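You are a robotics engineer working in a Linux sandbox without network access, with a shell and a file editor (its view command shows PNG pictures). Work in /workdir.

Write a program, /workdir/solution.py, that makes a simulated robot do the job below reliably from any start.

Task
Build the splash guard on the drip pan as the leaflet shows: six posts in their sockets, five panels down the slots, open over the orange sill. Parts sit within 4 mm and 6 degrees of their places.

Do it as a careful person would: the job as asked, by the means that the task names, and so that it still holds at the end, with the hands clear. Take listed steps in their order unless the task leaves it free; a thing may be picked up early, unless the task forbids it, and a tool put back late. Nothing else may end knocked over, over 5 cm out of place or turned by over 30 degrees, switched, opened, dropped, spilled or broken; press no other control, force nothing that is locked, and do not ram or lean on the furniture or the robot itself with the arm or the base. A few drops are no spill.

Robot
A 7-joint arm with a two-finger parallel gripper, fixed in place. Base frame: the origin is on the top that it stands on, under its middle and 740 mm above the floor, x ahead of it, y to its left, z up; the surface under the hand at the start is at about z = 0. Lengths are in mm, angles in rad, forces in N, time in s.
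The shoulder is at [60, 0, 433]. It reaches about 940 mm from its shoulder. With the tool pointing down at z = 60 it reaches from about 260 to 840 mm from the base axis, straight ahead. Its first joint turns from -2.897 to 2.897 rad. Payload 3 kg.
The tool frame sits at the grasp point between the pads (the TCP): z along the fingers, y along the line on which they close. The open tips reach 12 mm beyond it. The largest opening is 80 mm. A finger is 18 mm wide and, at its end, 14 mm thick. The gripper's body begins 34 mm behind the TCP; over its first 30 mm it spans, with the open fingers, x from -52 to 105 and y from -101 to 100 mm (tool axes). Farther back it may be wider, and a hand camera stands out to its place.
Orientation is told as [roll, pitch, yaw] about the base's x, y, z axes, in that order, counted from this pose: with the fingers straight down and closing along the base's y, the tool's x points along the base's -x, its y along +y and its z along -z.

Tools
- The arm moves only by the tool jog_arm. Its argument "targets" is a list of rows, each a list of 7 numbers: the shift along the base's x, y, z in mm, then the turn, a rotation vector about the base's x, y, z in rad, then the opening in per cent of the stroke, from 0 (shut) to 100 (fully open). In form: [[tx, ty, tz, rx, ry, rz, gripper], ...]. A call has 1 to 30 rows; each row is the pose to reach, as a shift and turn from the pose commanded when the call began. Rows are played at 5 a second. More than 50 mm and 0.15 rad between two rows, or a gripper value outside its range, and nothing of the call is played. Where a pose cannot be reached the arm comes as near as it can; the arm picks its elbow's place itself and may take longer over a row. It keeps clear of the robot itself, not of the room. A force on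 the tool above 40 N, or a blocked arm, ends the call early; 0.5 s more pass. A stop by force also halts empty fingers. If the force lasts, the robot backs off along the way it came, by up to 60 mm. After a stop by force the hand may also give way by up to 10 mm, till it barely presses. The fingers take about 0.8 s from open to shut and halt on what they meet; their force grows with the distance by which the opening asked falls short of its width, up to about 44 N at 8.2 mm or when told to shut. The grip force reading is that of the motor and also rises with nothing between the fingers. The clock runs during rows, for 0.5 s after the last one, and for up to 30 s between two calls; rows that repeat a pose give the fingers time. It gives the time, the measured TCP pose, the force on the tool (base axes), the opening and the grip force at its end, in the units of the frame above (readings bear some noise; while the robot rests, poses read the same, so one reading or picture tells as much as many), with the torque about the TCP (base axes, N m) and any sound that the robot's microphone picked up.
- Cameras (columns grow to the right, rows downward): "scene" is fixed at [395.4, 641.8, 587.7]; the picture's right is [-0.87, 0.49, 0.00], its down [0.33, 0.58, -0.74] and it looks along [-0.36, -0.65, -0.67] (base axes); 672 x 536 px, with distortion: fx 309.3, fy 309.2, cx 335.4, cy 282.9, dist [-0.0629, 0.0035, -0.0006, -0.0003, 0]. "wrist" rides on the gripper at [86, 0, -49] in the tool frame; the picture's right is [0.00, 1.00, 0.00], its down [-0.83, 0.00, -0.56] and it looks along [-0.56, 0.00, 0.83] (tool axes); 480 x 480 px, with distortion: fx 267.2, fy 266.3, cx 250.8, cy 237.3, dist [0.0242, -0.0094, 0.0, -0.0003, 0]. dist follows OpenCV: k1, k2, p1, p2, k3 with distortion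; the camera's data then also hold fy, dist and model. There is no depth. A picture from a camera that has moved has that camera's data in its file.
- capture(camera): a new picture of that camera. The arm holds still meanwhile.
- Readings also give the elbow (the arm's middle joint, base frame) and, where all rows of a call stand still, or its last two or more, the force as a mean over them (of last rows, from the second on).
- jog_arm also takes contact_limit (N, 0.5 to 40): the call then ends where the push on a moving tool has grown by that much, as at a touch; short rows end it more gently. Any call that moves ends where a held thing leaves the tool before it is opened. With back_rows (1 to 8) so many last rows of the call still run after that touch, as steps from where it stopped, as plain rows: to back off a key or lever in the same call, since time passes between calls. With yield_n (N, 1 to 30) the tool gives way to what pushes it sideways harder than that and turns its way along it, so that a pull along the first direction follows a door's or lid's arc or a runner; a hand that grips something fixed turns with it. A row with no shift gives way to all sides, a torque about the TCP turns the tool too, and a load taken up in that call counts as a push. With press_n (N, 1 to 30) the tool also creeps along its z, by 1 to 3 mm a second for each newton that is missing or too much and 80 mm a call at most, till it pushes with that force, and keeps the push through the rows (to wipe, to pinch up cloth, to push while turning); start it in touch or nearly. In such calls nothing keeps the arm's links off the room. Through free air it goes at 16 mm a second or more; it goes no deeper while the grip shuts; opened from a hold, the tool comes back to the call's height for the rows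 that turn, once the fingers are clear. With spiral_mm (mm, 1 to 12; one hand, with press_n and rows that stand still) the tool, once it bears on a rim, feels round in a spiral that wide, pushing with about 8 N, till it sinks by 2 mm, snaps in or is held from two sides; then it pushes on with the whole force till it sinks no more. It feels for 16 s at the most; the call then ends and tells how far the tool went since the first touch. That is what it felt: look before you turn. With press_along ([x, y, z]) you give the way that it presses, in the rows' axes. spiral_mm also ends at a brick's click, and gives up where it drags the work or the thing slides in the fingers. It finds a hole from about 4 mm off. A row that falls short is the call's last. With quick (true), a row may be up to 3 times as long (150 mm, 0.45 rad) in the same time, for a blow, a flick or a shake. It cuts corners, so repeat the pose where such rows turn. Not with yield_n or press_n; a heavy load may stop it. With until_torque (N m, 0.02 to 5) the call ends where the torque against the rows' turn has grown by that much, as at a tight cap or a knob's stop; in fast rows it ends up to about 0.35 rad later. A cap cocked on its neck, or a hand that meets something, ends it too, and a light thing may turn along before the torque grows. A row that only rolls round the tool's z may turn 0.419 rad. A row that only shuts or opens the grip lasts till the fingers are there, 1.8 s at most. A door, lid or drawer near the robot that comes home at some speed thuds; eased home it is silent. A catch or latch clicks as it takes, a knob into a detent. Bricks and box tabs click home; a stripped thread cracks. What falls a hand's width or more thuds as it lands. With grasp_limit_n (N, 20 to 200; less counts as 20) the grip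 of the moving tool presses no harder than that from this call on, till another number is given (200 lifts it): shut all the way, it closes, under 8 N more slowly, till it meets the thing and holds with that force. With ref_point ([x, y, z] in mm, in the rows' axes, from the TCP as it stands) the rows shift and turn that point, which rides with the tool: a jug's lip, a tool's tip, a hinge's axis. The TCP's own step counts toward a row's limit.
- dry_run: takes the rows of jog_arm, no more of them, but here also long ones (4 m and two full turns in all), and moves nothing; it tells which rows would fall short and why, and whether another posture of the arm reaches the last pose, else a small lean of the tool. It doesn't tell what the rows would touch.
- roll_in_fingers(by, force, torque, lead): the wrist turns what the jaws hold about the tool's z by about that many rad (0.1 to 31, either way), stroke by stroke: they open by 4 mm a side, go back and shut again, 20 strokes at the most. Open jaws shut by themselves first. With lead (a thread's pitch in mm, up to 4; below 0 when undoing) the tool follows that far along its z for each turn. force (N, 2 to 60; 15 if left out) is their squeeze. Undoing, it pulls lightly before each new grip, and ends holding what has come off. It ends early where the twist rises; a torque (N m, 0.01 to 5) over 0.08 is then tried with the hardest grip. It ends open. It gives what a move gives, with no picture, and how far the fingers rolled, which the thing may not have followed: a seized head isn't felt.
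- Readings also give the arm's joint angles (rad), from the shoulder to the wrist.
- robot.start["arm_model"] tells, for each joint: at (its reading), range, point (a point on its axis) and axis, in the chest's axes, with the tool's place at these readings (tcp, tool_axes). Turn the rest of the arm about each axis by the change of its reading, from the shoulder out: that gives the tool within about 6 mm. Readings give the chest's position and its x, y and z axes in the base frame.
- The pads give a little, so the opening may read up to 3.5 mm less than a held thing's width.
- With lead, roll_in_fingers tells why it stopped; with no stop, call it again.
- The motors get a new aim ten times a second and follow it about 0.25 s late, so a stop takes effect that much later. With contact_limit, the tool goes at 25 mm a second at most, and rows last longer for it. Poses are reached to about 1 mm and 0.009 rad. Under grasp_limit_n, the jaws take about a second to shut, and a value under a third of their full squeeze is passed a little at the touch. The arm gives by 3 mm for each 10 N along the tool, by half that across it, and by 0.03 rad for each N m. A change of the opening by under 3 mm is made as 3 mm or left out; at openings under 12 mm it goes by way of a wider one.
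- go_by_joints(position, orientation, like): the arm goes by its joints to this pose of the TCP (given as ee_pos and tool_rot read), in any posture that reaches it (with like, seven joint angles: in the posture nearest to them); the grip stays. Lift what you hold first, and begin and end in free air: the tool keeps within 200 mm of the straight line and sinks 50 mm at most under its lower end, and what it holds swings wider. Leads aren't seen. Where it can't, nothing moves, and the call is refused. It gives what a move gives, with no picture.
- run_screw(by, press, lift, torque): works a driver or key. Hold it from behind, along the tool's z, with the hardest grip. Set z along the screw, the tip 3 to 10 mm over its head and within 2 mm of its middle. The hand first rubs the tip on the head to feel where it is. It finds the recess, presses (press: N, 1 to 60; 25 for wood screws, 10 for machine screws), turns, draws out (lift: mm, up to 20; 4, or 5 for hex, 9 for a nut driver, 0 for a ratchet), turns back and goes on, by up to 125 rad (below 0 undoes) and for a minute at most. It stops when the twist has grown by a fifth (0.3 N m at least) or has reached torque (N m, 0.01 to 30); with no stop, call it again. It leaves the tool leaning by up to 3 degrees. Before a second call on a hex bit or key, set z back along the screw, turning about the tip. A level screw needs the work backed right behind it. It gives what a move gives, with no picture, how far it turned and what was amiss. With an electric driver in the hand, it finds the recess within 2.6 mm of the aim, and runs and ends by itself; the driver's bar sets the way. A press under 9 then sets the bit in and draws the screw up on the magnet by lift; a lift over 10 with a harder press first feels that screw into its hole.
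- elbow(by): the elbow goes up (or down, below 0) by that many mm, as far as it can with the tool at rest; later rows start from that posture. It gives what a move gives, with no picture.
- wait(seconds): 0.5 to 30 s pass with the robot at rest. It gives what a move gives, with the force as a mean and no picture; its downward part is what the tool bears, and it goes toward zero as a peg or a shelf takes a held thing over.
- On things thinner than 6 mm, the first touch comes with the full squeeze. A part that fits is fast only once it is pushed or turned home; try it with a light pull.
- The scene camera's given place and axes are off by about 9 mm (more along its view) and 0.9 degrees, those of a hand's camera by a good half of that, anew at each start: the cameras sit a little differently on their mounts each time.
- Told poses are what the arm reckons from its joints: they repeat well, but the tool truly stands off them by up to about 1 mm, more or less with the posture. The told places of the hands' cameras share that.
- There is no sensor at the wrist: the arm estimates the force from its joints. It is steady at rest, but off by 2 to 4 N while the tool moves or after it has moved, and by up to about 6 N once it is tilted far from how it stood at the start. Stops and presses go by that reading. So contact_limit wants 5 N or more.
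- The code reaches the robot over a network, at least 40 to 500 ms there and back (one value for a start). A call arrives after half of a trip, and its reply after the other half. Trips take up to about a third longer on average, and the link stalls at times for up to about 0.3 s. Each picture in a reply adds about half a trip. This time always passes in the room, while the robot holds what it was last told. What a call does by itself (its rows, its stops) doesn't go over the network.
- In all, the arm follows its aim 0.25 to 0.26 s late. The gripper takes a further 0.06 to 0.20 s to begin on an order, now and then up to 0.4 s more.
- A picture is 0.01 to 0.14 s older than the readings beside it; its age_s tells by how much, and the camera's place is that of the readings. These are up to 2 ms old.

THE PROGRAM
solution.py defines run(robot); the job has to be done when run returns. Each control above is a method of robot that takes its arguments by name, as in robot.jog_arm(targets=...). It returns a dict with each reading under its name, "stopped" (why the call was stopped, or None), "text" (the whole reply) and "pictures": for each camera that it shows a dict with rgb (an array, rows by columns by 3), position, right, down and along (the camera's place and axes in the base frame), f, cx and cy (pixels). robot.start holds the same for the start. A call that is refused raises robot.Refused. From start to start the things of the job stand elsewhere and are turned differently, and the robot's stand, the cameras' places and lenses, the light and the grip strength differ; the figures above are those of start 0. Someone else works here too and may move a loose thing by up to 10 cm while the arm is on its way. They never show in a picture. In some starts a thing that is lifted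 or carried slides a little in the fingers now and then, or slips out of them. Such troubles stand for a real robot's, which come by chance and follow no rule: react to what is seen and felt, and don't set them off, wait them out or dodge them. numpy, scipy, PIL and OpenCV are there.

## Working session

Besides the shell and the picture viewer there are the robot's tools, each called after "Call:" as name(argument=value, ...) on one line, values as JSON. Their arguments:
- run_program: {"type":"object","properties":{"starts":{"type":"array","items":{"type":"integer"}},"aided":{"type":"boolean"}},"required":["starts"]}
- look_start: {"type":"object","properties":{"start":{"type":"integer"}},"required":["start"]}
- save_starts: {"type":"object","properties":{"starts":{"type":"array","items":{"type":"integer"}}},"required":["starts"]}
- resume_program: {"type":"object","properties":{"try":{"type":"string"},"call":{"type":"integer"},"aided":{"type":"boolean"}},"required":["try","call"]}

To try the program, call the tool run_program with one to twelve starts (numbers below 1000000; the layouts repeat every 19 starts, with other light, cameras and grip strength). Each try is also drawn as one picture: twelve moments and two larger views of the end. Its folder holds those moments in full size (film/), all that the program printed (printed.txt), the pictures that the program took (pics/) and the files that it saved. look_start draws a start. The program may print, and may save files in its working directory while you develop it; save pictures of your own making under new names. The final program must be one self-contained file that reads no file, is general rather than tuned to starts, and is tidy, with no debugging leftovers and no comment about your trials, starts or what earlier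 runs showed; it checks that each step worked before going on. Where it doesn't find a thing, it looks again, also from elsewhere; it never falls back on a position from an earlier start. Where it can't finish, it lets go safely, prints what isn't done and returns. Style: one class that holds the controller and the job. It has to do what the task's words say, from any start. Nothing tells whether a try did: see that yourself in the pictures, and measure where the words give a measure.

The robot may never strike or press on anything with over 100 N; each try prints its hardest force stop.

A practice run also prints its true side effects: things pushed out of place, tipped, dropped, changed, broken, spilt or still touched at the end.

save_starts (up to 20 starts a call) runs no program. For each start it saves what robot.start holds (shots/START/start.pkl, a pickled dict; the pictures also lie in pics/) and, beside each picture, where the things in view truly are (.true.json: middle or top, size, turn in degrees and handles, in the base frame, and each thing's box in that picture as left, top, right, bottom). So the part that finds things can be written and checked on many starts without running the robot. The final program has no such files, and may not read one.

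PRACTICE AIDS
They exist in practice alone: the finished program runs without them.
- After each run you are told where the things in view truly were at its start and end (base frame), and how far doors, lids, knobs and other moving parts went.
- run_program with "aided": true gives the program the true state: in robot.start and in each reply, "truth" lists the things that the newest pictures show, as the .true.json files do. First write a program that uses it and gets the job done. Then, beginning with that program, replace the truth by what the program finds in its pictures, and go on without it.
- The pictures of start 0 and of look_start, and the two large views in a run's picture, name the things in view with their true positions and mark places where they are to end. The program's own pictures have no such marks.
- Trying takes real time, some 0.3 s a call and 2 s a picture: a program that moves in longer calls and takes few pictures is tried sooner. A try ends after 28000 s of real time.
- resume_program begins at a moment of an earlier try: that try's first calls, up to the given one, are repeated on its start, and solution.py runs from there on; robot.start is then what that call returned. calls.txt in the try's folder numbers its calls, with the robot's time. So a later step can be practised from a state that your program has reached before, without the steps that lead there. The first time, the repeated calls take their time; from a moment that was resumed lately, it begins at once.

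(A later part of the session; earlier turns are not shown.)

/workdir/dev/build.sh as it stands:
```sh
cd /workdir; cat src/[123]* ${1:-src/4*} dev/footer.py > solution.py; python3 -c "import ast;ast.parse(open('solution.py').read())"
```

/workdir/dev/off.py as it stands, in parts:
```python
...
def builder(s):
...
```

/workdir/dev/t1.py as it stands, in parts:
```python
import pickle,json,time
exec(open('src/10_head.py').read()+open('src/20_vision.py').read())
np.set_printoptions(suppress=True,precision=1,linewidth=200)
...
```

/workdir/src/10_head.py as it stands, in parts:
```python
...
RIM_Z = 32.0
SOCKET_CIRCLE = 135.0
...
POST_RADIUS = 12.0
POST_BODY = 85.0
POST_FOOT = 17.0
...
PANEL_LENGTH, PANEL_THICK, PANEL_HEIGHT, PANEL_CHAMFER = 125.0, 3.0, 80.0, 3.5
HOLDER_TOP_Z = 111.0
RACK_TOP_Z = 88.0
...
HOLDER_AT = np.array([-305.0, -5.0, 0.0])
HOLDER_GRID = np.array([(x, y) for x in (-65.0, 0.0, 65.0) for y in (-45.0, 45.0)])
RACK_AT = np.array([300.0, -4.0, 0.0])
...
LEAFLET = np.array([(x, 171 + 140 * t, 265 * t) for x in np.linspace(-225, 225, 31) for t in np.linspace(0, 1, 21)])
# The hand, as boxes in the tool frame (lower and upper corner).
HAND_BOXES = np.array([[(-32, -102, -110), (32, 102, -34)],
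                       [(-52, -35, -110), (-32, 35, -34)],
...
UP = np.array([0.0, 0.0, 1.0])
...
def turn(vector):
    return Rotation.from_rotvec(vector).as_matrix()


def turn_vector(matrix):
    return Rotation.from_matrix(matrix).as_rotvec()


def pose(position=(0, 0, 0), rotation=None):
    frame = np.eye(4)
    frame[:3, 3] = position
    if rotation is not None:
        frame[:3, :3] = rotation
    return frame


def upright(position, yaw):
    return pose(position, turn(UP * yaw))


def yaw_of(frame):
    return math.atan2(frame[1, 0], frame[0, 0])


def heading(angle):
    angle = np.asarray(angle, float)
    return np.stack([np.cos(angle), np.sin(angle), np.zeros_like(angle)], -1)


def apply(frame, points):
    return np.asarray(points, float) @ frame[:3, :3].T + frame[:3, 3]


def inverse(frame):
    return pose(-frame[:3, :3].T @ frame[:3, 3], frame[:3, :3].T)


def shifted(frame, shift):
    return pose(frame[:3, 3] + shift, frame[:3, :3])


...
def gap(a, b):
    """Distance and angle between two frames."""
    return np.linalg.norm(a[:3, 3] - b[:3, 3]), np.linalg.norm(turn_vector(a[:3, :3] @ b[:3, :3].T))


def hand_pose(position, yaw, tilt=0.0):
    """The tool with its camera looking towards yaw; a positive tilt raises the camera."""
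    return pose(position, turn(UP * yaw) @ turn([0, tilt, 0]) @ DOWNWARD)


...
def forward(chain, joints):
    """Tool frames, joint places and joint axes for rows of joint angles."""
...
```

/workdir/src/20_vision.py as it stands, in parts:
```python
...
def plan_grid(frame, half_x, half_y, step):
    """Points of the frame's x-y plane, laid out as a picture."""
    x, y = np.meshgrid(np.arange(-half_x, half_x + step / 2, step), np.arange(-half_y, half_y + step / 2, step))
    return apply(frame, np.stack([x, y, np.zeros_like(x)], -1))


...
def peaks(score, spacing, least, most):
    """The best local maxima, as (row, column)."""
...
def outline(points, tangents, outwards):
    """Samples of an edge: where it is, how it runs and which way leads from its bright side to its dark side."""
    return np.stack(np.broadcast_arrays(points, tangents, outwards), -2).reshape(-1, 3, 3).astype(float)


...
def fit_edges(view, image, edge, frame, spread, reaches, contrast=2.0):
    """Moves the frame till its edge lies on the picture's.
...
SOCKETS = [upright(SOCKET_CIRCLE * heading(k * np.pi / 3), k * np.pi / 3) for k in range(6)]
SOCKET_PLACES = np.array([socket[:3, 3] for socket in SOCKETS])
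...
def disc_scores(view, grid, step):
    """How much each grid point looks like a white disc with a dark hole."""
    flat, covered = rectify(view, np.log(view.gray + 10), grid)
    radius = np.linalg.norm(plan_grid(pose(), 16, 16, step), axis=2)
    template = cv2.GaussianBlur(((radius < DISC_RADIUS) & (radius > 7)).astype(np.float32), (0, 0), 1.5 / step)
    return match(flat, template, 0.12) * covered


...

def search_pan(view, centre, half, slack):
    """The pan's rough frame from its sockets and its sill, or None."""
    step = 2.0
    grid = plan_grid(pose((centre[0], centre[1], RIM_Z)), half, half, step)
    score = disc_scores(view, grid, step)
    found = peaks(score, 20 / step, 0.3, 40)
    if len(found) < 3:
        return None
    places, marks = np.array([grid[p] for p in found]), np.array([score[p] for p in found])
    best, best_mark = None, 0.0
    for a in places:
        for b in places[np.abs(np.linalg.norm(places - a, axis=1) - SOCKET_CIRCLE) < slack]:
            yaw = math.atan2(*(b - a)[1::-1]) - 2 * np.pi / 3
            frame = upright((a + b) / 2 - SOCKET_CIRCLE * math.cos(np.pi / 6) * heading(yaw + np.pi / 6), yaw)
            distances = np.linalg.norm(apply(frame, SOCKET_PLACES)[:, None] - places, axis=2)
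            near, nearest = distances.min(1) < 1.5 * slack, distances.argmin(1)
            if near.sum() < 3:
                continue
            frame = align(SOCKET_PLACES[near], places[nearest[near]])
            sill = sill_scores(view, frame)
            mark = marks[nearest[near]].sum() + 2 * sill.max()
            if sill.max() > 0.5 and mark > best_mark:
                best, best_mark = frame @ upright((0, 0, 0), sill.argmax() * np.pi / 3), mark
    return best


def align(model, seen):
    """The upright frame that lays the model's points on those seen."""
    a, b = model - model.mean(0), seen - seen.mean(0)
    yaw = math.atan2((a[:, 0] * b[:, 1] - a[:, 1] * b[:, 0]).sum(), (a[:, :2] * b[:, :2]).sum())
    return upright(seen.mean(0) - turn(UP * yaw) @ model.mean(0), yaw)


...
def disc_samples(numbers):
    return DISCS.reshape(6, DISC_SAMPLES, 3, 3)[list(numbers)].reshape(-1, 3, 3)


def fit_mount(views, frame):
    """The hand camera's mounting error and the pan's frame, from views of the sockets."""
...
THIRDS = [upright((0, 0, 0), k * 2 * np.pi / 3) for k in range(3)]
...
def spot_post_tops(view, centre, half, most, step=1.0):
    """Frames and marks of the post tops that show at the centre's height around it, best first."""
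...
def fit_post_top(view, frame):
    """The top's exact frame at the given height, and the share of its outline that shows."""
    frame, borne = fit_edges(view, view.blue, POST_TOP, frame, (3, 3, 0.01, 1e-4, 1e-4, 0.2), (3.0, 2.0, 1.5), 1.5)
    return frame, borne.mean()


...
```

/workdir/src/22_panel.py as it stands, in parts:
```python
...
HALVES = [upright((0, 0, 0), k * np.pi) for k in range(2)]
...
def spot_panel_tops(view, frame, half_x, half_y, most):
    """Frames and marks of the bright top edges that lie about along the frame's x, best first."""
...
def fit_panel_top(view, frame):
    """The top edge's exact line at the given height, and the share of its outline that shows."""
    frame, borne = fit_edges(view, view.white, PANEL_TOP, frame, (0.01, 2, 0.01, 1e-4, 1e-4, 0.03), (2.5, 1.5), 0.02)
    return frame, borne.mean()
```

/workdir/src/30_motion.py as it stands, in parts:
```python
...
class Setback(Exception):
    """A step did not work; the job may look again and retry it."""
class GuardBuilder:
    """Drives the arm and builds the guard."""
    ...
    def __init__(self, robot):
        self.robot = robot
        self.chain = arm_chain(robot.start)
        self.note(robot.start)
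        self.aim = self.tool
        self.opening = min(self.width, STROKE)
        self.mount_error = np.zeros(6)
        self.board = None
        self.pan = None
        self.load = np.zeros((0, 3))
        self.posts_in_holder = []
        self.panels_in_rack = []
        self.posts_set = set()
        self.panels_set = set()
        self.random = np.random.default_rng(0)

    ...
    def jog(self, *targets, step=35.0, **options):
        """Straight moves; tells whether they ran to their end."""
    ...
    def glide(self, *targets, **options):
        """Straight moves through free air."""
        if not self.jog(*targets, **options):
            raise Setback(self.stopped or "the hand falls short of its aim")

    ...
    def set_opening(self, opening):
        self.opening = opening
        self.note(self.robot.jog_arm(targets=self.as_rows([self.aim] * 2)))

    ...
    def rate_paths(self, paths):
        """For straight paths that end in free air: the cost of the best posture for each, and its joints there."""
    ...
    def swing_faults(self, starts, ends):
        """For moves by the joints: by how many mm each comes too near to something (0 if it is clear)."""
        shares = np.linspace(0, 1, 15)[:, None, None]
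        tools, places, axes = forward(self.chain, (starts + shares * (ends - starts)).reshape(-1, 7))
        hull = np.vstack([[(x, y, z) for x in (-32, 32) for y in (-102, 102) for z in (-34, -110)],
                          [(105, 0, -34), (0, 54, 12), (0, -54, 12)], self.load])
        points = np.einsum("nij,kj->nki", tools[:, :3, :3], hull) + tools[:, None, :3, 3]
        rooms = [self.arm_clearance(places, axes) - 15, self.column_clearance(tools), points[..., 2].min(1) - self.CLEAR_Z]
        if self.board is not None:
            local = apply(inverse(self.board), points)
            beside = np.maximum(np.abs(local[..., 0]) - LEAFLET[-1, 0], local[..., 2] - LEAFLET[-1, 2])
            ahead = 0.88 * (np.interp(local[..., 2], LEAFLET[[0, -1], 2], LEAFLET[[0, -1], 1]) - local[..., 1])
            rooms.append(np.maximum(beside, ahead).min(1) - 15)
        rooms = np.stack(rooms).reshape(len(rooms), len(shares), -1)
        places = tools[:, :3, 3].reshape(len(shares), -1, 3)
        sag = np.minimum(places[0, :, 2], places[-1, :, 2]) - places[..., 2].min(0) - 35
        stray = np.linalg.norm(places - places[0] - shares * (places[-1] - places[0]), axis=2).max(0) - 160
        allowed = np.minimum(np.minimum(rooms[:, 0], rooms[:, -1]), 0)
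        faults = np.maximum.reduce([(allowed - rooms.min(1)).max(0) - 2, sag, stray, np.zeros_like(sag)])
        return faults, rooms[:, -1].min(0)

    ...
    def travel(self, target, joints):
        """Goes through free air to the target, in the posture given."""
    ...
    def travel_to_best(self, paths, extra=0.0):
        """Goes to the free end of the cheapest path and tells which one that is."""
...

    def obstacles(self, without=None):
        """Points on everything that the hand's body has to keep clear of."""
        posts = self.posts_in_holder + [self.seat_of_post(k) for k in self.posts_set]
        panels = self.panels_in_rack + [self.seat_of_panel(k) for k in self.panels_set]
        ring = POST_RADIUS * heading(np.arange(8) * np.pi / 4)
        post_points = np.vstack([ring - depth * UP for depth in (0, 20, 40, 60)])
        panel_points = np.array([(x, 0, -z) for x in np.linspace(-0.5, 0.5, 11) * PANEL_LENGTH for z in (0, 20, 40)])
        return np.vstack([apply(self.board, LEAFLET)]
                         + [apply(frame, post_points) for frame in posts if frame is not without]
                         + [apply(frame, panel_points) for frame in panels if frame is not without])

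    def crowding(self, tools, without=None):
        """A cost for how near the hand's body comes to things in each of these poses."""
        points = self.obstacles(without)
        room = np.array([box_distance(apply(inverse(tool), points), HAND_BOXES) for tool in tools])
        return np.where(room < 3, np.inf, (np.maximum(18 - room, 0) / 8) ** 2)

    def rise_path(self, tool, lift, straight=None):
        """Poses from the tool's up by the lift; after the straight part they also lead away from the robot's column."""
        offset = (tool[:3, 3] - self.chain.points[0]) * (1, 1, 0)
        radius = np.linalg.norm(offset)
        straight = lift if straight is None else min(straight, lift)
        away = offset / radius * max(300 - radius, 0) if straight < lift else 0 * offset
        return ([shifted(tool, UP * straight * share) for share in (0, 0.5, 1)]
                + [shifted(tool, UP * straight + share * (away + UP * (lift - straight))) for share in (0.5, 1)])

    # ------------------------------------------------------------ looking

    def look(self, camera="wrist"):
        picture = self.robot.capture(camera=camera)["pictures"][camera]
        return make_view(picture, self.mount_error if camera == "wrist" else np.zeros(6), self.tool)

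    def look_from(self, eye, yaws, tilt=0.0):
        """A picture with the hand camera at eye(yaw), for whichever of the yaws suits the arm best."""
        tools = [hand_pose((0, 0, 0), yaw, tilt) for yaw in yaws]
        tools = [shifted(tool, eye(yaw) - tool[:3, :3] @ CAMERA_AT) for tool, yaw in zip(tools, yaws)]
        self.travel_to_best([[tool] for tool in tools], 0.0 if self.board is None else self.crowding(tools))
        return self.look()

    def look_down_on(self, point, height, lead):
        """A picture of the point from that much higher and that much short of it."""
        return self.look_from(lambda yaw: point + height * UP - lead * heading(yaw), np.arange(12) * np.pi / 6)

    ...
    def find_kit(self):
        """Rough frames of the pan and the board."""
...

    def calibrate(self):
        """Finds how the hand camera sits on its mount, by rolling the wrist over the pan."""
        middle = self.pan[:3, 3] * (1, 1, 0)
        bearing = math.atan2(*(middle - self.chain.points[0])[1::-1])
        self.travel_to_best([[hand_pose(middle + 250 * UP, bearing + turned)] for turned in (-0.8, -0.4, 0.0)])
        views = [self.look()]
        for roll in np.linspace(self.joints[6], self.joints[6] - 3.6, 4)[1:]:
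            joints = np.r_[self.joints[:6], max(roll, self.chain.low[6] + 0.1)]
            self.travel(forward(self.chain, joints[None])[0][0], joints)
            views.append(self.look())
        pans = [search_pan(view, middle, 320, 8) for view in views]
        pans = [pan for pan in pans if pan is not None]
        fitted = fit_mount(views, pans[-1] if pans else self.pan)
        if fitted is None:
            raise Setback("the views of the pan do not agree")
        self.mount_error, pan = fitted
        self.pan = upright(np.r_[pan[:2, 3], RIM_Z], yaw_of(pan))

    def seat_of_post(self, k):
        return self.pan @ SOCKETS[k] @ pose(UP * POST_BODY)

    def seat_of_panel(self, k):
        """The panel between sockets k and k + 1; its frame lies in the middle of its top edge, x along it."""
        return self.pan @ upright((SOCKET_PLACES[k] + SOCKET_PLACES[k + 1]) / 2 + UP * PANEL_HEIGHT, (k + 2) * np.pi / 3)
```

```bash
cd /workdir && cat > src/25_kinds.py <<'E'
def locate_disc(view, frame, half):
    """The frame of the empty socket that shows within half of the given one, or None."""
    grid = plan_grid(frame, half + 16, half + 16, 1.0)
    for spot in peaks(disc_scores(view, grid, 1.0)[16:-16, 16:-16], 1, 0.55, 1):
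        disc, borne = fit_edges(view, view.gray, disc_samples([0]) - outline(SOCKET_PLACES[0], 0, 0),
                                pose(grid[16:-16, 16:-16][spot], frame[:3, :3]), (2, 2, 0.01, 1e-4, 1e-4, 1e-4), (2.5, 1.5), 3)
        if borne.mean() > 0.6:
            return disc
    return None


def locate_post(view, frame, half):
    """The frame of the post whose top shows within half of the given one, or None."""
    for top, _ in spot_post_tops(view, frame[:3, 3], half, 1):
        top, share = fit_post_top(view, top)
        if share > 0.5:
            return min((top @ third for third in THIRDS), key=lambda turned: gap(turned, frame)[1])
    return None


def locate_panel(view, frame, half):
    """The frame of the panel whose top edge shows within half of the given one's line, or None."""
    for top, mark in spot_panel_tops(view, frame, 1, half, 1):
        top, share = fit_panel_top(view, top)
        if share > 0.5 and mark > 0.5:
            return top
    return None


def fit_held_panel(view, held):
    return held, 1.0


# ---------------------------------------------------------------- the two kinds of part

def post_kind():
    styles = [(yaw, tilt) for tilt in np.radians([0, 12, -12, 22, -22, 32, 42]) for yaw in (np.pi / 3, 0.0)]
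    ring = POST_RADIUS * heading(np.arange(8) * np.pi / 4)
    return Record(name="post", turns=THIRDS, thickness=2 * POST_RADIUS, opening=44.0, entry=POST_FOOT,
                  seats=[socket @ pose(UP * POST_BODY) for socket in SOCKETS],
                  grasps=[third @ hand_pose(-12 * UP, yaw, tilt) for yaw, tilt in styles for third in THIRDS],
                  grasp_costs=np.repeat([6 * abs(tilt) + 0.5 * (yaw == 0) for yaw, tilt in styles], 3),
                  points=np.vstack([ring - depth * UP for depth in (0, 20, 40, 60)]),
                  lowest=np.array([-(POST_BODY + POST_FOOT) * UP]), straight_lift=128.0, look_lift=70.0,
                  drops=(0.0,), hover=62.0, step_back=30.0, step_aside=0.0,
                  locate=locate_post, fit_held=fit_held_post, stock=[], placed=set())


def panel_kind():
    styles = [(0, 0), (18, 0), (-18, 0), (34, 0), (-34, 0), (18, 15), (34, 15), (18, 30), (34, 30), (34, 42), (52, 32), (52, 44)]
    middles = (SOCKET_PLACES[:-1] + SOCKET_PLACES[1:]) / 2
    return Record(name="panel", turns=HALVES, thickness=PANEL_THICK, opening=26.0, entry=POST_BODY,
                  seats=[upright(middle + UP * PANEL_HEIGHT, (k + 2) * np.pi / 3) for k, middle in enumerate(middles)],
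                  grasps=[half @ hand_pose((offset, 0, -9), 0.0, math.radians(tilt)) for offset, tilt in styles for half in HALVES],
                  grasp_costs=np.repeat([abs(offset) / 12 + tilt / 10 for offset, tilt in styles], 2),
                  points=np.array([(x, 0, -z) for x in np.linspace(-0.5, 0.5, 11) * PANEL_LENGTH for z in (0, 20, 40)]),
                  lowest=np.array([(end * PANEL_LENGTH / 2, 0, -PANEL_HEIGHT) for end in (-1, 1)]), straight_lift=30.0, look_lift=128.0,
                  drops=(0.0, 10.0, 20.0, 30.0), hover=107.0, step_back=0.0, step_aside=40.0,
                  locate=locate_panel, fit_held=fit_held_panel, stock=[], placed=set())


E
python3 - <<'E'
s=open('src/10_head.py').read()
s=s.replace("HAND_BOXES = np.array([[(-32,","HAND_BOXES = np.array([[(-9, -28, -34), (9, 28, 12)],\n                       [(-32,")
open('src/10_head.py','w').write(s)
s=open('src/20_vision.py').read()
s=s.replace('''def align(model, seen):
    """The upright frame that lays the model's points on those seen."""
    a, b = model - model.mean(0), seen - seen.mean(0)
    yaw = math.atan2((a[:, 0] * b[:, 1] - a[:, 1] * b[:, 0]).sum(), (a[:, :2] * b[:, :2]).sum())
    return upright(seen.mean(0) - turn(UP * yaw) @ model.mean(0), yaw)
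''','''def align(model, seen, weights=None):
    """The upright frame that lays the model's points on those seen."""
    middles = [np.average(points, 0, weights) for points in (model, seen)]
    a, b = (model - middles[0]) @ (1, 1j, 0), (seen - middles[1]) @ (1, 1j, 0)
    yaw = np.angle(np.average(b * a.conj(), weights=weights))
    return upright(middles[1] - turn(UP * yaw) @ middles[0], yaw)
''')
s=s.replace('''def search_pan(view, centre, half, slack):
    """The pan's rough frame from its sockets and its sill, or None."""''','''def search_pan(view, centre, half, slack, with_posts=False):
    """The pan's rough frame from its sockets, or the posts in them, and its sill; or None."""''')
s=s.replace('''    found = peaks(score, 20 / step, 0.3, 40)
    if len(found) < 3:
        return None
    places, marks = np.array([grid[p] for p in found]), np.array([score[p] for p in found])
''','''    found = [(grid[spot], score[spot]) for spot in peaks(score, 20 / step, 0.3, 40)]
    if with_posts:
        tops = spot_post_tops(view, (centre[0], centre[1], RIM_Z + POST_BODY), half, 16, 1.5)
        found += [(top[:3, 3] - POST_BODY * UP, mark) for top, mark in tops]
    if len(found) < 3:
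        return None
    places, marks = map(np.array, zip(*found))
''')
open('src/20_vision.py','w').write(s)

s=open('src/30_motion.py').read()
s=s.replace('''        self.load = np.zeros((0, 3))
        self.posts_in_holder = []
        self.panels_in_rack = []
        self.posts_set = set()
        self.panels_set = set()
''','''        self.calibrated = False
        self.posts, self.panels = post_kind(), panel_kind()
        self.held = None
''')
s=s.replace('''(0, -54, 12)], self.load])''','''(0, -54, 12)]]
                         + ([apply(self.held.frame, self.held.kind.lowest)] if self.held else []))''')
s=s.replace('''        if not self.jog(*targets, **options):''','''        if not self.jog(*targets, targets[-1], targets[-1], **options):''')
a=s.index('    def obstacles'); b=s.index('    def crowding')
s=s[:a]+'''    def seat(self, kind, number):
        return self.pan @ kind.seats[number]

    def obstacles(self, without=None):
        """Points on everything that the hand has to keep clear of."""
        return np.vstack([apply(self.board, LEAFLET)]
                         + [apply(frame, kind.points) for kind in (self.posts, self.panels)
                            for frame in kind.stock + [self.seat(kind, number) for number in kind.placed] if frame is not without])

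'''+s[b:]
a=s.index('    def rise_path'); b=s.index('    # ------------------------------------------------------------ looking')
s=s[:a]+'''    def lift_path(self, kind, tool):
        """Poses from a grip in the stock up into free air, leading away from the robot's column where that is near."""
        offset = (tool[:3, 3] - self.chain.points[0]) * (1, 1, 0)
        away = offset * max(300 / np.linalg.norm(offset) - 1, 0)
        free = shifted(tool, UP * 30)
        return [tool, free] + [shifted(free, share * (away + UP * 98)) for share in (0.4, 0.7, 1.0)]

    def seat_path(self, kind, seat, held):
        """Poses from the seat up: to just over its mouth, to where the camera sees it, into free air; and a cost.

        Where the hand has no room at the seat itself, the path begins as much higher as the part may drop.
        """
        tool = seat @ inverse(held)
        costs = self.crowding([shifted(tool, UP * drop) for drop in kind.drops]) + np.sqrt(kind.drops)
        outward = seat[:3, 1] * np.sign(seat[:3, 1] @ (seat[:3, 3] - self.chain.points[0]))
        aside = kind.step_aside * outward - kind.step_back * tool[:3, 2] * (1, 1, 0)
        return [shifted(tool, UP * kind.drops[costs.argmin()]), shifted(tool, UP * (kind.entry + 7)),
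                shifted(tool, aside + UP * kind.hover), shifted(tool, aside + UP * 118)], costs.min()

'''+s[b:]
a=s.index('    def calibrate')
s=s[:a]+'''    def calibrate(self):
        """Finds how the hand camera sits on its mount, by rolling the wrist over the pan and stepping aside."""
        middle = self.pan[:3, 3] * (1, 1, 0)
        bearing = math.atan2(*(middle - self.chain.points[0])[1::-1])
        self.travel_to_best([[hand_pose(middle + 250 * UP, bearing + turned)] for turned in (-0.8, -0.4, 0.0)])
        views = [self.look()]
        for roll in np.linspace(self.joints[6], self.joints[6] - 3.6, 4)[1:]:
            joints = np.r_[self.joints[:6], max(roll, self.chain.low[6] + 0.1)]
            self.travel(forward(self.chain, joints[None])[0][0], joints)
            views.append(self.look())
        steps = [shifted(self.aim, 110 * heading(angle) - 30 * UP) for angle in np.arange(8) * np.pi / 4]
        self.travel_to_best([[step] for step in steps], self.crowding(steps))
        views.append(self.look())
        pans = [search_pan(view, middle, 320, 8) for view in views]
        pans = [pan for pan in pans if pan is not None]
        fitted = fit_mount(views, pans[-1] if pans else self.pan)
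        if fitted is None:
            raise Setback("the views of the pan do not agree")
        self.mount_error, pan = fitted
        self.pan = upright(np.r_[pan[:2, 3], RIM_Z], yaw_of(pan))
        self.calibrated = True

'''
open('src/30_motion.py','w').write(s)
E
cat > src/40_job.py <<'E'
    def sight_corners(self, view, half):
        """Where the view shows the pan's corners, each by its empty socket or by the top of its post."""
        corners = {}
        for number, socket in enumerate(SOCKETS):
            if number in self.posts.placed:
                frame = locate_post(view, self.seat(self.posts, number), half)
            else:
                frame = locate_disc(view, self.pan @ socket, half)
            if frame is not None:
                corners[number] = np.r_[frame[:2, 3], RIM_Z]
        return corners

    def track_pan(self, view, seat):
        """Brings the pan's frame up to date, trusting most the corners next to the seat."""
        corners = self.sight_corners(view, 5)
        places = apply(self.pan, SOCKET_PLACES)
        distances = np.linalg.norm((places - seat[:3, 3])[:, :2], axis=1)
        if not any(distances[number] < SOCKET_CIRCLE * 0.6 for number in corners):
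            raise Setback("the pan is not where it was")
        weights = [math.exp(-distance / 50) if number in corners else 1e-4 for number, distance in enumerate(distances)]
        self.pan = align(SOCKET_PLACES, np.array([corners.get(number, place) for number, place in enumerate(places)]), weights)

    def view_pan(self):
        """Finds the pan anew and returns a picture of all of it."""
        for _ in range(3):
            view = self.look_down_on(self.pan[:3, 3], 340, 110)
            pan = search_pan(view, self.pan[:3, 3], 300, 6, with_posts=True)
            if pan is None:
                pan = search_pan(self.look("scene"), self.pan[:3, 3], 300, 10)
                self.pan = self.pan if pan is None else pan
                continue
            moved_by, self.pan = gap(pan, self.pan)[0], pan
            if moved_by < 40:
                return view
        raise Setback("the pan is not to be seen")

    def survey_holder(self):
        centre = apply(self.board, HOLDER_AT + UP * HOLDER_TOP_Z)
        view = self.look_down_on(centre, 220, 90)
        tops = [fit_post_top(view, top) for top, _ in spot_post_tops(view, centre, 150, 10)]
        sockets = apply(self.pan, SOCKET_PLACES)
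        tops = [top for top, share in tops if share > 0.5 and np.linalg.norm((sockets - top[:3, 3])[:, :2], axis=1).min() > 25]
        if len(tops) == len(HOLDER_GRID):
            seen, holes = np.array([top[:3, 3] * (1, 1, 0) for top in tops]), np.c_[HOLDER_GRID, np.zeros(6)] + HOLDER_AT
            holes_seen = apply(self.board, holes)
            holes_seen += seen.mean(0) - holes_seen.mean(0)
            self.board = align(holes[np.linalg.norm(holes_seen - seen[:, None], axis=2).argmin(1)], seen)
        return sorted(tops, key=self.reach_to)

    def survey_rack(self):
        rack = self.board @ pose(RACK_AT + UP * RACK_TOP_Z)
        view = self.look_from(lambda yaw: rack[:3, 3] + 230 * UP - 110 * heading(yaw),
                              yaw_of(rack) + np.array([-1, 1]) * np.pi / 2)
        tops = [fit_panel_top(view, top) for top, mark in spot_panel_tops(view, rack, 40, 140, 7) if mark > 0.5]
        return sorted((top for top, share in tops if share > 0.5), key=self.reach_to, reverse=True)

    def reach_to(self, frame):
        return np.linalg.norm((frame[:3, 3] - self.chain.points[0])[:2])

    # ------------------------------------------------------------ handling a part

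    def fetch(self, kind, seat):
        """Takes a part from the stock, with a grip that also suits the seat."""
        if not kind.stock:
            kind.stock = self.survey_holder() if kind is self.posts else self.survey_rack()
        if not kind.stock:
            raise Setback(f"no {kind.name} is left in the stock")
        part = kind.stock[0]
        paths, costs = zip(*(self.seat_path(kind, seat, inverse(grasp)) for grasp in kind.grasps))
        seating = (self.rate_paths(paths)[0] + costs).reshape(-1, len(kind.turns)).min(1).repeat(len(kind.turns))
        paths = [self.lift_path(kind, part @ grasp) for grasp in kind.grasps]
        choice = self.travel_to_best(paths, seating + kind.grasp_costs + self.crowding([path[0] for path in paths], part))
        self.opening = kind.opening
        self.glide(paths[choice][2 if kind is self.posts else -1])
        part = kind.locate(self.look(), part, 8)
        if part is None:
            raise Setback(f"the {kind.name} is not where it was")
        path = self.lift_path(kind, part @ kind.grasps[choice])
        self.glide(path[1])
        self.glide(path[0], step=5, contact_limit=12)
        grip = inverse(self.tool) @ part
        self.set_opening(0)
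        del kind.stock[0]
        self.held = Record(kind=kind, frame=grip, home=part)
        self.check_grip()
        self.glide(path[1], path[-1])
        self.sight_held(self.look())

    def check_grip(self):
        if abs(self.width - self.held.kind.thickness) > 2:
            raise Setback(f"the {self.held.kind.name} is not in the fingers")

    def sight_held(self, view):
        """Finds how the part sits in the fingers now."""
        self.check_grip()
        frame, share = self.held.kind.fit_held(view, self.held.frame)
        if share > 0.5:
            self.held.frame = frame

    def lower(self, goal):
        """Lowers the held part along the upright to the goal and tells how far short of it it stays."""
        for _ in range(3):
            before = self.tool[2, 3]
            self.jog(shifted(self.aim, UP * (goal[2, 3] - self.aim[2, 3])), step=4, contact_limit=8)
            self.check_grip()
            if self.tool[2, 3] < goal[2, 3] + 5 or self.tool[2, 3] > before - 1.5:
                break
        return self.tool[2, 3] - goal[2, 3]

    def install(self, kind, number):
        """Puts the held part into its seat."""
        plans = [self.seat_path(kind, self.seat(kind, number) @ turned, self.held.frame) for turned in kind.turns]
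        choice = self.travel_to_best(*zip(*plans))
        self.glide(plans[choice][0][2])
        view = self.look()
        self.sight_held(view)
        self.track_pan(view, self.seat(kind, number))
        seat = self.seat(kind, number) @ kind.turns[choice]
        (bottom, mouth, hover, _), _ = self.seat_path(kind, seat, self.held.frame)
        self.glide(shifted(mouth, UP * 8), mouth)
        drop = bottom[2, 3] - (seat @ inverse(self.held.frame))[2, 3]
        goal = bottom if drop > 1 else shifted(bottom, -2.5 * UP)
        short = self.lower(goal)
        if self.tool[2, 3] > mouth[2, 3] - 7 - 6:
            self.glide(shifted(self.aim, UP * 10), hover)
            raise Setback(f"the {kind.name} does not enter its seat")
        self.set_opening(kind.opening - 4)
        self.held = None
        kind.placed.add(number)
        self.glide(shifted(self.aim, UP * max(30, mouth[2, 3] - self.aim[2, 3])), hover)
        view = self.look()
        self.track_pan(view, seat)
        kind.locate(view, self.seat(kind, number), 10)

    def regain_footing(self):
        """After a setback: gets the hand into free air and forgets what may have changed."""
        if self.held and abs(self.width - self.held.kind.thickness) > 2:
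            self.held = None
        if not self.held:
            self.set_opening(max(self.width, 30))
        self.jog(shifted(self.aim, UP * max(0, 200 - self.aim[2, 3])))
        self.posts.stock, self.panels.stock = [], []
        if self.calibrated:
            self.look("scene")
            self.view_pan()

    def work(self):
        if not self.calibrated:
            self.find_kit()
            self.calibrate()
        for kind in (self.posts, self.panels):
            numbers = [number for number in range(len(kind.seats)) if number not in kind.placed]
            for number in sorted(numbers, key=lambda number: -(inverse(self.board) @ self.seat(kind, number))[1, 3]):
                if not self.held:
                    self.fetch(kind, self.seat(kind, number))
                self.install(kind, number)
        self.view_pan()

    def build(self):
        for attempt in range(5):
            try:
                if attempt:
                    self.regain_footing()
                return self.work()
            except Setback as setback:
                print("Setback:", setback)


def run(robot):
    GuardBuilder(robot).build()
E
cat > dev/footer.py <<'E'


import pickle as _pk, time as _tm, traceback as _tb
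class _Spy:
    def __init__(s, robot):
        s._r = robot; s.start = robot.start; s.Refused = robot.Refused; s._log = [('start', {}, dict(robot.start))]; s._n = 0; s._notes = []
    def __getattr__(s, name):
        def f(**kw):
            try: r = getattr(s._r, name)(**kw)
            except s.Refused as e:
                print(f'REFUSED {name} {e}'); raise
            s._n += 1; s._log.append((name, kw, dict(r)))
            if 'ee_pos' in r:
                x = ''
                if name == 'go_by_joints': x = f" dq={np.abs(np.array(kw['like'])-r['joint angles']).max():.2f}"
                odd = [l for l in r['text'].split('\n') if any(w in l for w in ('leant', 'sound', 'heard', 'short', 'slid', 'left'))]
                print(f"  #{s._n} {name[:3]} t={r['time']} p={r['ee_pos']} F={r['wrist_force']} w={r['gripper_width']} q={np.round(r['joint angles'],2).tolist()}{x} {(r['stopped'] or '')[:60]}")
                if odd: print('ODD', s._n, odd)
            else:
                print(f"  #{s._n} {name} {r['text'] if name!='capture' else kw}")
                if r.get('would fall short'): print('DRY', s._n, r['text'][:150])
            return r
        return f
def _trace(spy):
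    G = GuardBuilder
    def wrap(owner, name, say):
        get, put = (globals().get, globals().__setitem__) if owner is None else (lambda n: getattr(owner, n, None), lambda n, v: setattr(owner, n, v))
        old = get(name)
        if old is None: return
        def new(*a, **k):
            before = {x: getattr(a[0], x) for x in ('pan', 'board')} if owner else None
            r = old(*a, **k)
            try:
                t = say(r, before, *a, **k)
                if t: print(f'{name}@{spy._n}', t)
            except Exception: print(_tb.format_exc())
            return r
        put(name, new)
    r1 = lambda x: np.round(np.asarray(x, float), 1).tolist()
    def rel(a, b):
        d = inverse(a) @ b; return f'{r1(d[:3,3])} {r1(np.degrees(turn_vector(d[:3,:3])))}'
    def held(r, _, view, h):
        spy._notes.append(('held', spy._n, h, r[0])); low = np.array([0, 0, -90.])
        return f'top {r1(r[0][:3,3]-h[:3,3])} low {r1(apply(r[0],low)-apply(h,low))} share {r[1]:.2f} tilt {np.degrees(np.arctan2(h[0,2],-h[2,2])):.0f} x {h[0,3]:.0f}'
    def loc(r, _, view, frame, half): return 'NONE' if r is None and half > 5 else rel(frame, r) if half > 5 else None
    wrap(None, 'fit_held_post', held); wrap(None, 'fit_held_panel', held)
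    wrap(None, 'locate_post', loc); wrap(None, 'locate_panel', loc)
    wrap(G, 'calibrate', lambda r, b, s: print('mount', s.mount_error.round(4).tolist(), s.pan[:3,3].round(2), np.degrees(yaw_of(s.pan))))
    wrap(G, 'sight_corners', lambda r, b, s, *a: ' '.join(f'{k}:{r1((p-apply(s.pan,SOCKET_PLACES[k]))[:2])}' for k, p in r.items()) or 'none')
    wrap(G, 'view_pan', lambda r, b, s, *a: rel(b['pan'], s.pan))
    for n in ('survey_holder', 'survey_rack'): wrap(G, n, lambda r, b, s, *a: str([r1((inverse(s.board) @ f)[:2,3]) for f in r]))
    wrap(G, 'lower', lambda r, b, s, *a: f'short {r:.1f} F {r1(s.force)} {"stop" if s.stopped else "free"}')
    wrap(G, 'press_home', lambda r, b, s, *a: str(r))
    def done(r, b, s, kind, number):
        spy._notes.append(('installed', spy._n, kind.name, number, s.pan)); return f'== {kind.name} {number} r={s.reach_to(s.seat(kind, number)):.0f}'
    wrap(G, 'install', done)
_run = run
def run(robot):
    np.set_printoptions(suppress=True, precision=3, linewidth=200)
    spy = _Spy(robot); _trace(spy); t = _tm.process_time()
    try: _run(spy)
    except Exception: print(_tb.format_exc())
    finally: _pk.dump(spy._log, open('log.pkl', 'wb')); _pk.dump(spy._notes, open('notes.pkl', 'wb'))
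    print('cpu', round(_tm.process_time() - t)); print(' ' * 3000)
E
cat > /tmp/h4.py <<'E'
exec(open('/workdir/dev/off.py').read())
from multiprocessing import Pool
def f(s):
    b,posts,panels=builder(s); out=f'{s:2d}:'
    b.posts.stock=sorted(posts,key=b.reach_to); b.panels.stock=sorted(panels,key=b.reach_to,reverse=True)
    for kind in (b.posts,b.panels):
      for number in sorted(range(len(kind.seats)), key=lambda number: -(inverse(b.board) @ b.seat(kind, number))[1, 3]):
        part=kind.stock[0]; seat=b.seat(kind,number); n=len(kind.turns)
        sp, costs = zip(*(b.seat_path(kind, seat, inverse(grasp)) for grasp in kind.grasps))
        c1=b.rate_paths(sp)[0]+costs; seating=c1.reshape(-1,n).min(1).repeat(n)
        paths=[b.lift_path(kind,part@g) for g in kind.grasps]
        c2,q=b.rate_paths(paths); c2=c2+b.crowding([p[0] for p in paths],part)
        tot=seating+c2+kind.grasp_costs; i=tot.argmin(); g=kind.grasps[i//n*n]
        j=i//n*n+c1[i//n*n:i//n*n+n].argmin(); drop=sp[j][0][2,3]-(seat@kind.grasps[j])[2,3]
        out+=f' {g[0,3]:.0f}/{np.degrees(np.arcsin(g[2,0])):.0f}'+(f'v{drop:.0f}' if drop>1 else '')+f'({c2[i]:.0f},{seating[i]:.0f},n{np.isfinite(tot).sum()})'
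        del kind.stock[0]; kind.placed.add(number)
      out+='\n   '
    return out.rstrip()+'\n'
with Pool(2) as p: print(''.join(p.map(f,range(19))))
E
time python3 /tmp/h4.py
```

```text
 0: 0/0(1,1,n32) 0/0(1,1,n31) 0/0(1,1,n28) 0/22(2,1,n26) 0/12(2,1,n21) 0/12(6,1,n9)
    0/0(2,1,n18) 0/0(3,3,n21) 0/0(3,1,n21) 0/0(5,7,n21) 0/0(6,1,n19)
 1: 0/0(1,1,n32) 0/0(1,2,n31) 0/0(1,1,n28) 0/32(2,3,n21) 0/0(1,1,n34) 0/12(2,4,n35)
    0/0(3,2,n17) 18/0(3,6,n20) 0/0(4,1,n21) 18/0(5,12,n20) 0/0(7,4,n21)
 2: 0/0(1,2,n32) 0/0(1,2,n31) 0/12(1,4,n28) 0/0(1,1,n33) 0/42(1,4,n8) 0/32(2,1,n39)
    0/0(4,3,n15) 34/15(8,4,n8) 34/15(6,4,n7) 34/15(5,3,n10) 34/42v30(1,9,n4)
 3: 0/0(1,2,n32) 0/0(1,1,n31) 0/0(1,1,n28) 0/0(2,1,n26) 0/12(3,1,n21) 0/-12(5,1,n9)
    0/0(3,1,n18) 0/0(3,1,n21) 0/0(3,1,n22) 0/0(5,1,n22) 0/0(6,1,n22)
 4: 0/0(1,1,n32) 0/0(1,1,n31) 0/0(1,1,n28) 0/22(2,1,n26) 0/12(3,0,n21) 0/12(6,2,n9)
    0/0(2,1,n18) 0/0(3,3,n21) 0/0(3,1,n21) 0/0(5,8,n21) 0/0(6,2,n19)
 5: 0/0(1,1,n32) 0/12(1,2,n31) 0/0(1,1,n28) 0/32(2,4,n21) 0/0(1,1,n34) 0/12(2,4,n35)
    0/0(3,2,n18) 0/0(3,1,n20) 0/0(4,10,n22) 34/42v30(3,7,n20) 0/0(7,4,n21)
 6: 0/0(0,2,n32) 0/0(1,1,n31) 0/22(1,2,n28) 0/0(1,0,n32) 0/-12(2,4,n31) 0/0(2,1,n28)
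    0/0(3,3,n18) 0/0(3,1,n18) 0/0(5,10,n18) 0/0(6,1,n18) 34/15(8,3,n3)
 7: 0/0(1,1,n32) 0/0(1,1,n31) 0/0(1,1,n28) 0/12(2,3,n26) 0/12(3,0,n21) 0/22(7,1,n9)
    0/0(2,1,n18) 0/0(2,4,n21) 0/0(3,1,n22) 0/0(5,8,n21) 0/0(6,3,n18)
 8: 0/0(1,2,n32) 0/0(1,1,n31) 0/12(1,1,n28) 0/0(2,1,n26) 0/12(3,2,n20) 0/-12(5,1,n9)
    0/0(3,2,n20) 0/0(3,1,n20) 0/0(5,1,n21) 0/0(6,1,n21) 18/0(8,1,n10)
 9: 0/0(1,1,n32) 0/0(1,1,n31) 0/0(1,1,n28) 0/12(2,2,n26) 0/-12(2,1,n19) 0/-12(5,1,n9)
    0/0(3,2,n20) 0/0(3,1,n20) 0/0(5,2,n21) 0/0(5,1,n22) -18/0(8,3,n10)
10: 0/0(1,2,n32) 0/0(1,1,n31) 0/0(1,3,n28) 0/0(1,0,n31) 0/-12(2,4,n31) 0/12(2,2,n26)
    0/0(3,2,n17) 0/0(2,2,n18) 0/0(4,1,n19) 0/0(5,1,n19) 0/0(7,8,n20)
11: 0/0(1,2,n32) 0/0(1,2,n31) 0/0(1,1,n28) 0/0(2,2,n26) 0/12(3,1,n20) 0/-12(5,1,n9)
    0/0(3,2,n20) 0/0(3,2,n19) 0/0(5,3,n20) 0/0(6,1,n22) -18/0(8,2,n10)
12: 0/0(1,2,n32) 0/0(1,2,n31) 0/0(1,1,n28) 0/12(2,1,n26) 0/12(3,1,n20) 0/12(6,1,n9)
    0/0(3,2,n19) 0/0(3,3,n19) 0/0(5,1,n16) 0/0(6,5,n17) 18/0(8,1,n9)
13: 0/0(1,1,n32) 0/0(1,1,n31) 0/0(1,2,n28) 0/0(2,0,n26) 0/12(3,1,n20) 0/-12(5,1,n9)
    0/0(3,1,n20) 0/0(3,1,n20) 0/0(5,3,n21) 0/0(6,1,n22) -18/0(8,2,n10)
14: 0/0(1,2,n32) 0/0(1,1,n31) 0/-12(1,4,n22) 0/0(1,1,n33) 0/32(2,4,n21) 0/22(2,1,n36)
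    0/0(3,2,n18) 0/0(4,4,n20) 0/0(5,1,n19) 0/0(7,2,n19) 34/42v30(7,7,n3)
15: 0/0(1,2,n32) 0/0(1,1,n31) 0/0(1,1,n28) 0/0(2,1,n26) 0/12(3,1,n20) 0/-12(5,1,n9)
    0/0(3,1,n20) 0/0(3,1,n20) 0/0(5,4,n21) 0/0(6,1,n22) 18/0(8,1,n10)
16: 0/0(1,1,n32) 0/0(1,0,n31) 0/0(1,2,n28) 0/0(2,1,n26) 0/22(3,1,n21) 0/12(6,1,n9)
    0/0(3,1,n18) 0/0(3,1,n21) 0/0(3,5,n22) 0/0(5,1,n22) 0/0(6,4,n22)
17: 0/0(0,1,n32) 0/0(1,1,n31) 0/12(1,1,n28) 0/0(2,0,n26) 0/12(3,1,n20) 0/-12(5,1,n9)
    0/0(3,2,n20) 0/0(3,1,n20) 0/0(5,1,n21) 0/0(6,1,n22) -18/0(8,1,n10)
18: 0/0(1,1,n32) 0/0(1,2,n31) 0/0(1,1,n28) 0/0(1,1,n28) 0/0(2,1,n25) 0/12(3,1,n10)
    0/0(2,2,n18) 0/0(3,1,n19) 0/0(4,1,n22) 0/0(5,2,n22) 0/0(7,1,n22)

real	1m3.349s
user	1m56.052s
sys	0m3.568s
```

```bash
cd /workdir && sh dev/build.sh
```

```text
(no output)
```

Call:
run_program(starts=[2,14,11], aided=true)

```text
start 2: the program ran to its end; ended at 187 s after 128 calls; force stops 0; side effects: guard post0 is still touched; picture: runs/009_start2/film.png
truly, at the start (base frame, mm): hexagonal drip pan middle [361.0, -56.0, 27.0], turned -59.0 degrees; slotted corner post middle [614.0, 239.0, 60.0], turned -135.0 degrees; slotted corner post middle [568.0, 193.0, 60.0], turned -110.0 degrees; slotted corner post middle [522.0, 147.0, 60.0], turned -85.0 degrees; slotted corner post middle [677.0, 175.0, 60.0], turned -60.0 degrees; slotted corner post middle [631.0, 129.0, 60.0], turned -35.0 degrees; slotted corner post middle [585.0, 83.0, 60.0], turned -10.0 degrees; guard panel middle [105.0, -199.0, 48.0], turned -135.0 degrees; guard panel middle [139.0, -233.0, 48.0], turned -135.0 degrees; guard panel middle [172.0, -267.0, 48.0], turned -135.0 degrees; guard panel middle [206.0, -301.0, 48.0], turned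 -135.0 degrees; guard panel middle [240.0, -335.0, 48.0], turned -135.0 degrees; splash guard leaflet middle [577.0, -247.0, 133.0], turned -135.0 degrees; splash guard kit board middle [387.0, -58.0, 14.0], turned -135.0 degrees
truly, at the end (base frame, mm): hexagonal drip pan middle [361.0, -56.0, 27.0], turned -59.0 degrees; slotted corner post middle [204.0, -64.0, 183.0], turned -5.0 degrees; slotted corner post middle [297.0, -174.0, 66.0], turned 121.0 degrees; slotted corner post middle [431.0, -171.0, 66.0], turned -59.0 degrees; slotted corner post middle [677.0, 175.0, 60.0], turned -60.0 degrees; slotted corner post middle [427.0, 62.0, 66.0], turned -59.0 degrees; slotted corner post middle [496.0, -53.0, 66.0], turned -119.0 degrees; guard panel middle [105.0, -199.0, 48.0], turned -135.0 degrees; guard panel middle [139.0, -233.0, 48.0], turned -135.0 degrees; guard panel middle [172.0, -267.0, 48.0], turned -135.0 degrees; guard panel middle [206.0, -301.0, 48.0], turned -135.0 degrees; guard panel middle [240.0, -335.0, 48.0], turned -135.0 degrees; splash guard kit board middle [387.0, -58.0, 14.0], turned -135.0 degrees; splash guard leaflet middle [577.0, -247.0, 133.0], turned -135.0 degrees

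start 14: the program ran to its end; ended at 264 s after 163 calls; force stops 0; side effects: guard panel4 is still touched; picture: runs/009_start14/film.png
truly, at the start (base frame, mm): hexagonal drip pan middle [384.0, 73.0, 27.0], turned -54.0 degrees; slotted corner post middle [685.0, 310.0, 60.0], turned -135.0 degrees; slotted corner post middle [639.0, 264.0, 60.0], turned -110.0 degrees; slotted corner post middle [593.0, 218.0, 60.0], turned -85.0 degrees; slotted corner post middle [748.0, 246.0, 60.0], turned -60.0 degrees; slotted corner post middle [702.0, 200.0, 60.0], turned -35.0 degrees; slotted corner post middle [656.0, 154.0, 60.0], turned -10.0 degrees; guard panel middle [175.0, -129.0, 48.0], turned -135.0 degrees; guard panel middle [209.0, -163.0, 48.0], turned -135.0 degrees; guard panel middle [243.0, -197.0, 48.0], turned -135.0 degrees; guard panel middle [277.0, -231.0, 48.0], turned -135.0 degrees; guard panel middle [311.0, -265.0, 48.0], turned -135.0 degrees; splash guard leaflet middle [647.0, -177.0, 133.0], turned -135.0 degrees; splash guard kit board middle [458.0, 13.0, 14.0], turned -135.0 degrees
truly, at the end (base frame, mm): hexagonal drip pan middle [384.0, 73.0, 27.0], turned -54.0 degrees; slotted corner post middle [250.0, 60.0, 66.0], turned 66.0 degrees; slotted corner post middle [328.0, -50.0, 66.0], turned 5.0 degrees; slotted corner post middle [462.0, -37.0, 66.0], turned -175.0 degrees; slotted corner post middle [305.0, 183.0, 66.0], turned -114.0 degrees; slotted corner post middle [440.0, 196.0, 66.0], turned -55.0 degrees; slotted corner post middle [518.0, 86.0, 66.0], turned 6.0 degrees; guard panel middle [175.0, -129.0, 48.0], turned -135.0 degrees; guard panel middle [209.0, -163.0, 48.0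], turned -135.0 degrees; guard panel middle [243.0, -197.0, 48.0], turned -135.0 degrees; guard panel middle [277.0, -231.0, 48.0], turned -135.0 degrees; guard panel middle [290.0, -66.0, 184.0], turned -42.0 degrees; splash guard kit board middle [458.0, 13.0, 14.0], turned -135.0 degrees; splash guard leaflet middle [647.0, -177.0, 133.0], turned -135.0 degrees

start 11: the program ran to its end; ended at 335 s after 231 calls; force stops 0; side effects: none; picture: runs/009_start11/film.png
truly, at the start (base frame, mm): hexagonal drip pan middle [529.0, 83.0, 27.0], turned -135.0 degrees; slotted corner post middle [755.0, 380.0, 60.0], turned -135.0 degrees; slotted corner post middle [709.0, 334.0, 60.0], turned -110.0 degrees; slotted corner post middle [663.0, 288.0, 60.0], turned -85.0 degrees; slotted corner post middle [819.0, 317.0, 60.0], turned -60.0 degrees; slotted corner post middle [773.0, 271.0, 60.0], turned -35.0 degrees; slotted corner post middle [727.0, 225.0, 60.0], turned -10.0 degrees; guard panel middle [246.0, -58.0, 48.0], turned -135.0 degrees; guard panel middle [280.0, -92.0, 48.0], turned -135.0 degrees; guard panel middle [314.0, -126.0, 48.0], turned -135.0 degrees; guard panel middle [348.0, -160.0, 48.0], turned -135.0 degrees; guard panel middle [382.0, -194.0, 48.0], turned -135.0 degrees; splash guard leaflet middle [718.0, -106.0, 133.0], turned -135.0 degrees; splash guard kit board middle [529.0, 83.0, 14.0], turned -135.0 degrees
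truly, at the end (base frame, mm): hexagonal drip pan middle [529.0, 84.0, 27.0], turned -135.0 degrees; slotted corner post middle [399.0, 119.0, 66.0], turned 45.0 degrees; slotted corner post middle [434.0, -12.0, 66.0], turned 105.0 degrees; slotted corner post middle [659.0, 50.0, 66.0], turned 105.0 degrees; slotted corner post middle [494.0, 215.0, 66.0], turned -135.0 degrees; slotted corner post middle [624.0, 180.0, 66.0], turned -75.0 degrees; slotted corner post middle [565.0, -46.0, 66.0], turned -75.0 degrees; guard panel middle [416.0, 54.0, 72.0], turned -75.0 degrees; guard panel middle [559.0, 198.0, 72.0], turned -15.0 degrees; guard panel middle [501.0, -29.0, 72.0], turned 165.0 degrees; guard panel middle [642.0, 116.0, 72.0], turned -75.0 degrees; guard panel middle [612.0, 2.0, 72.0], turned -134.0 degrees; splash guard kit board middle [529.0, 83.0, 14.0], turned -135.0 degrees; splash guard leaflet middle [718.0, -106.0, 133.0], turned -135.0 degrees
```

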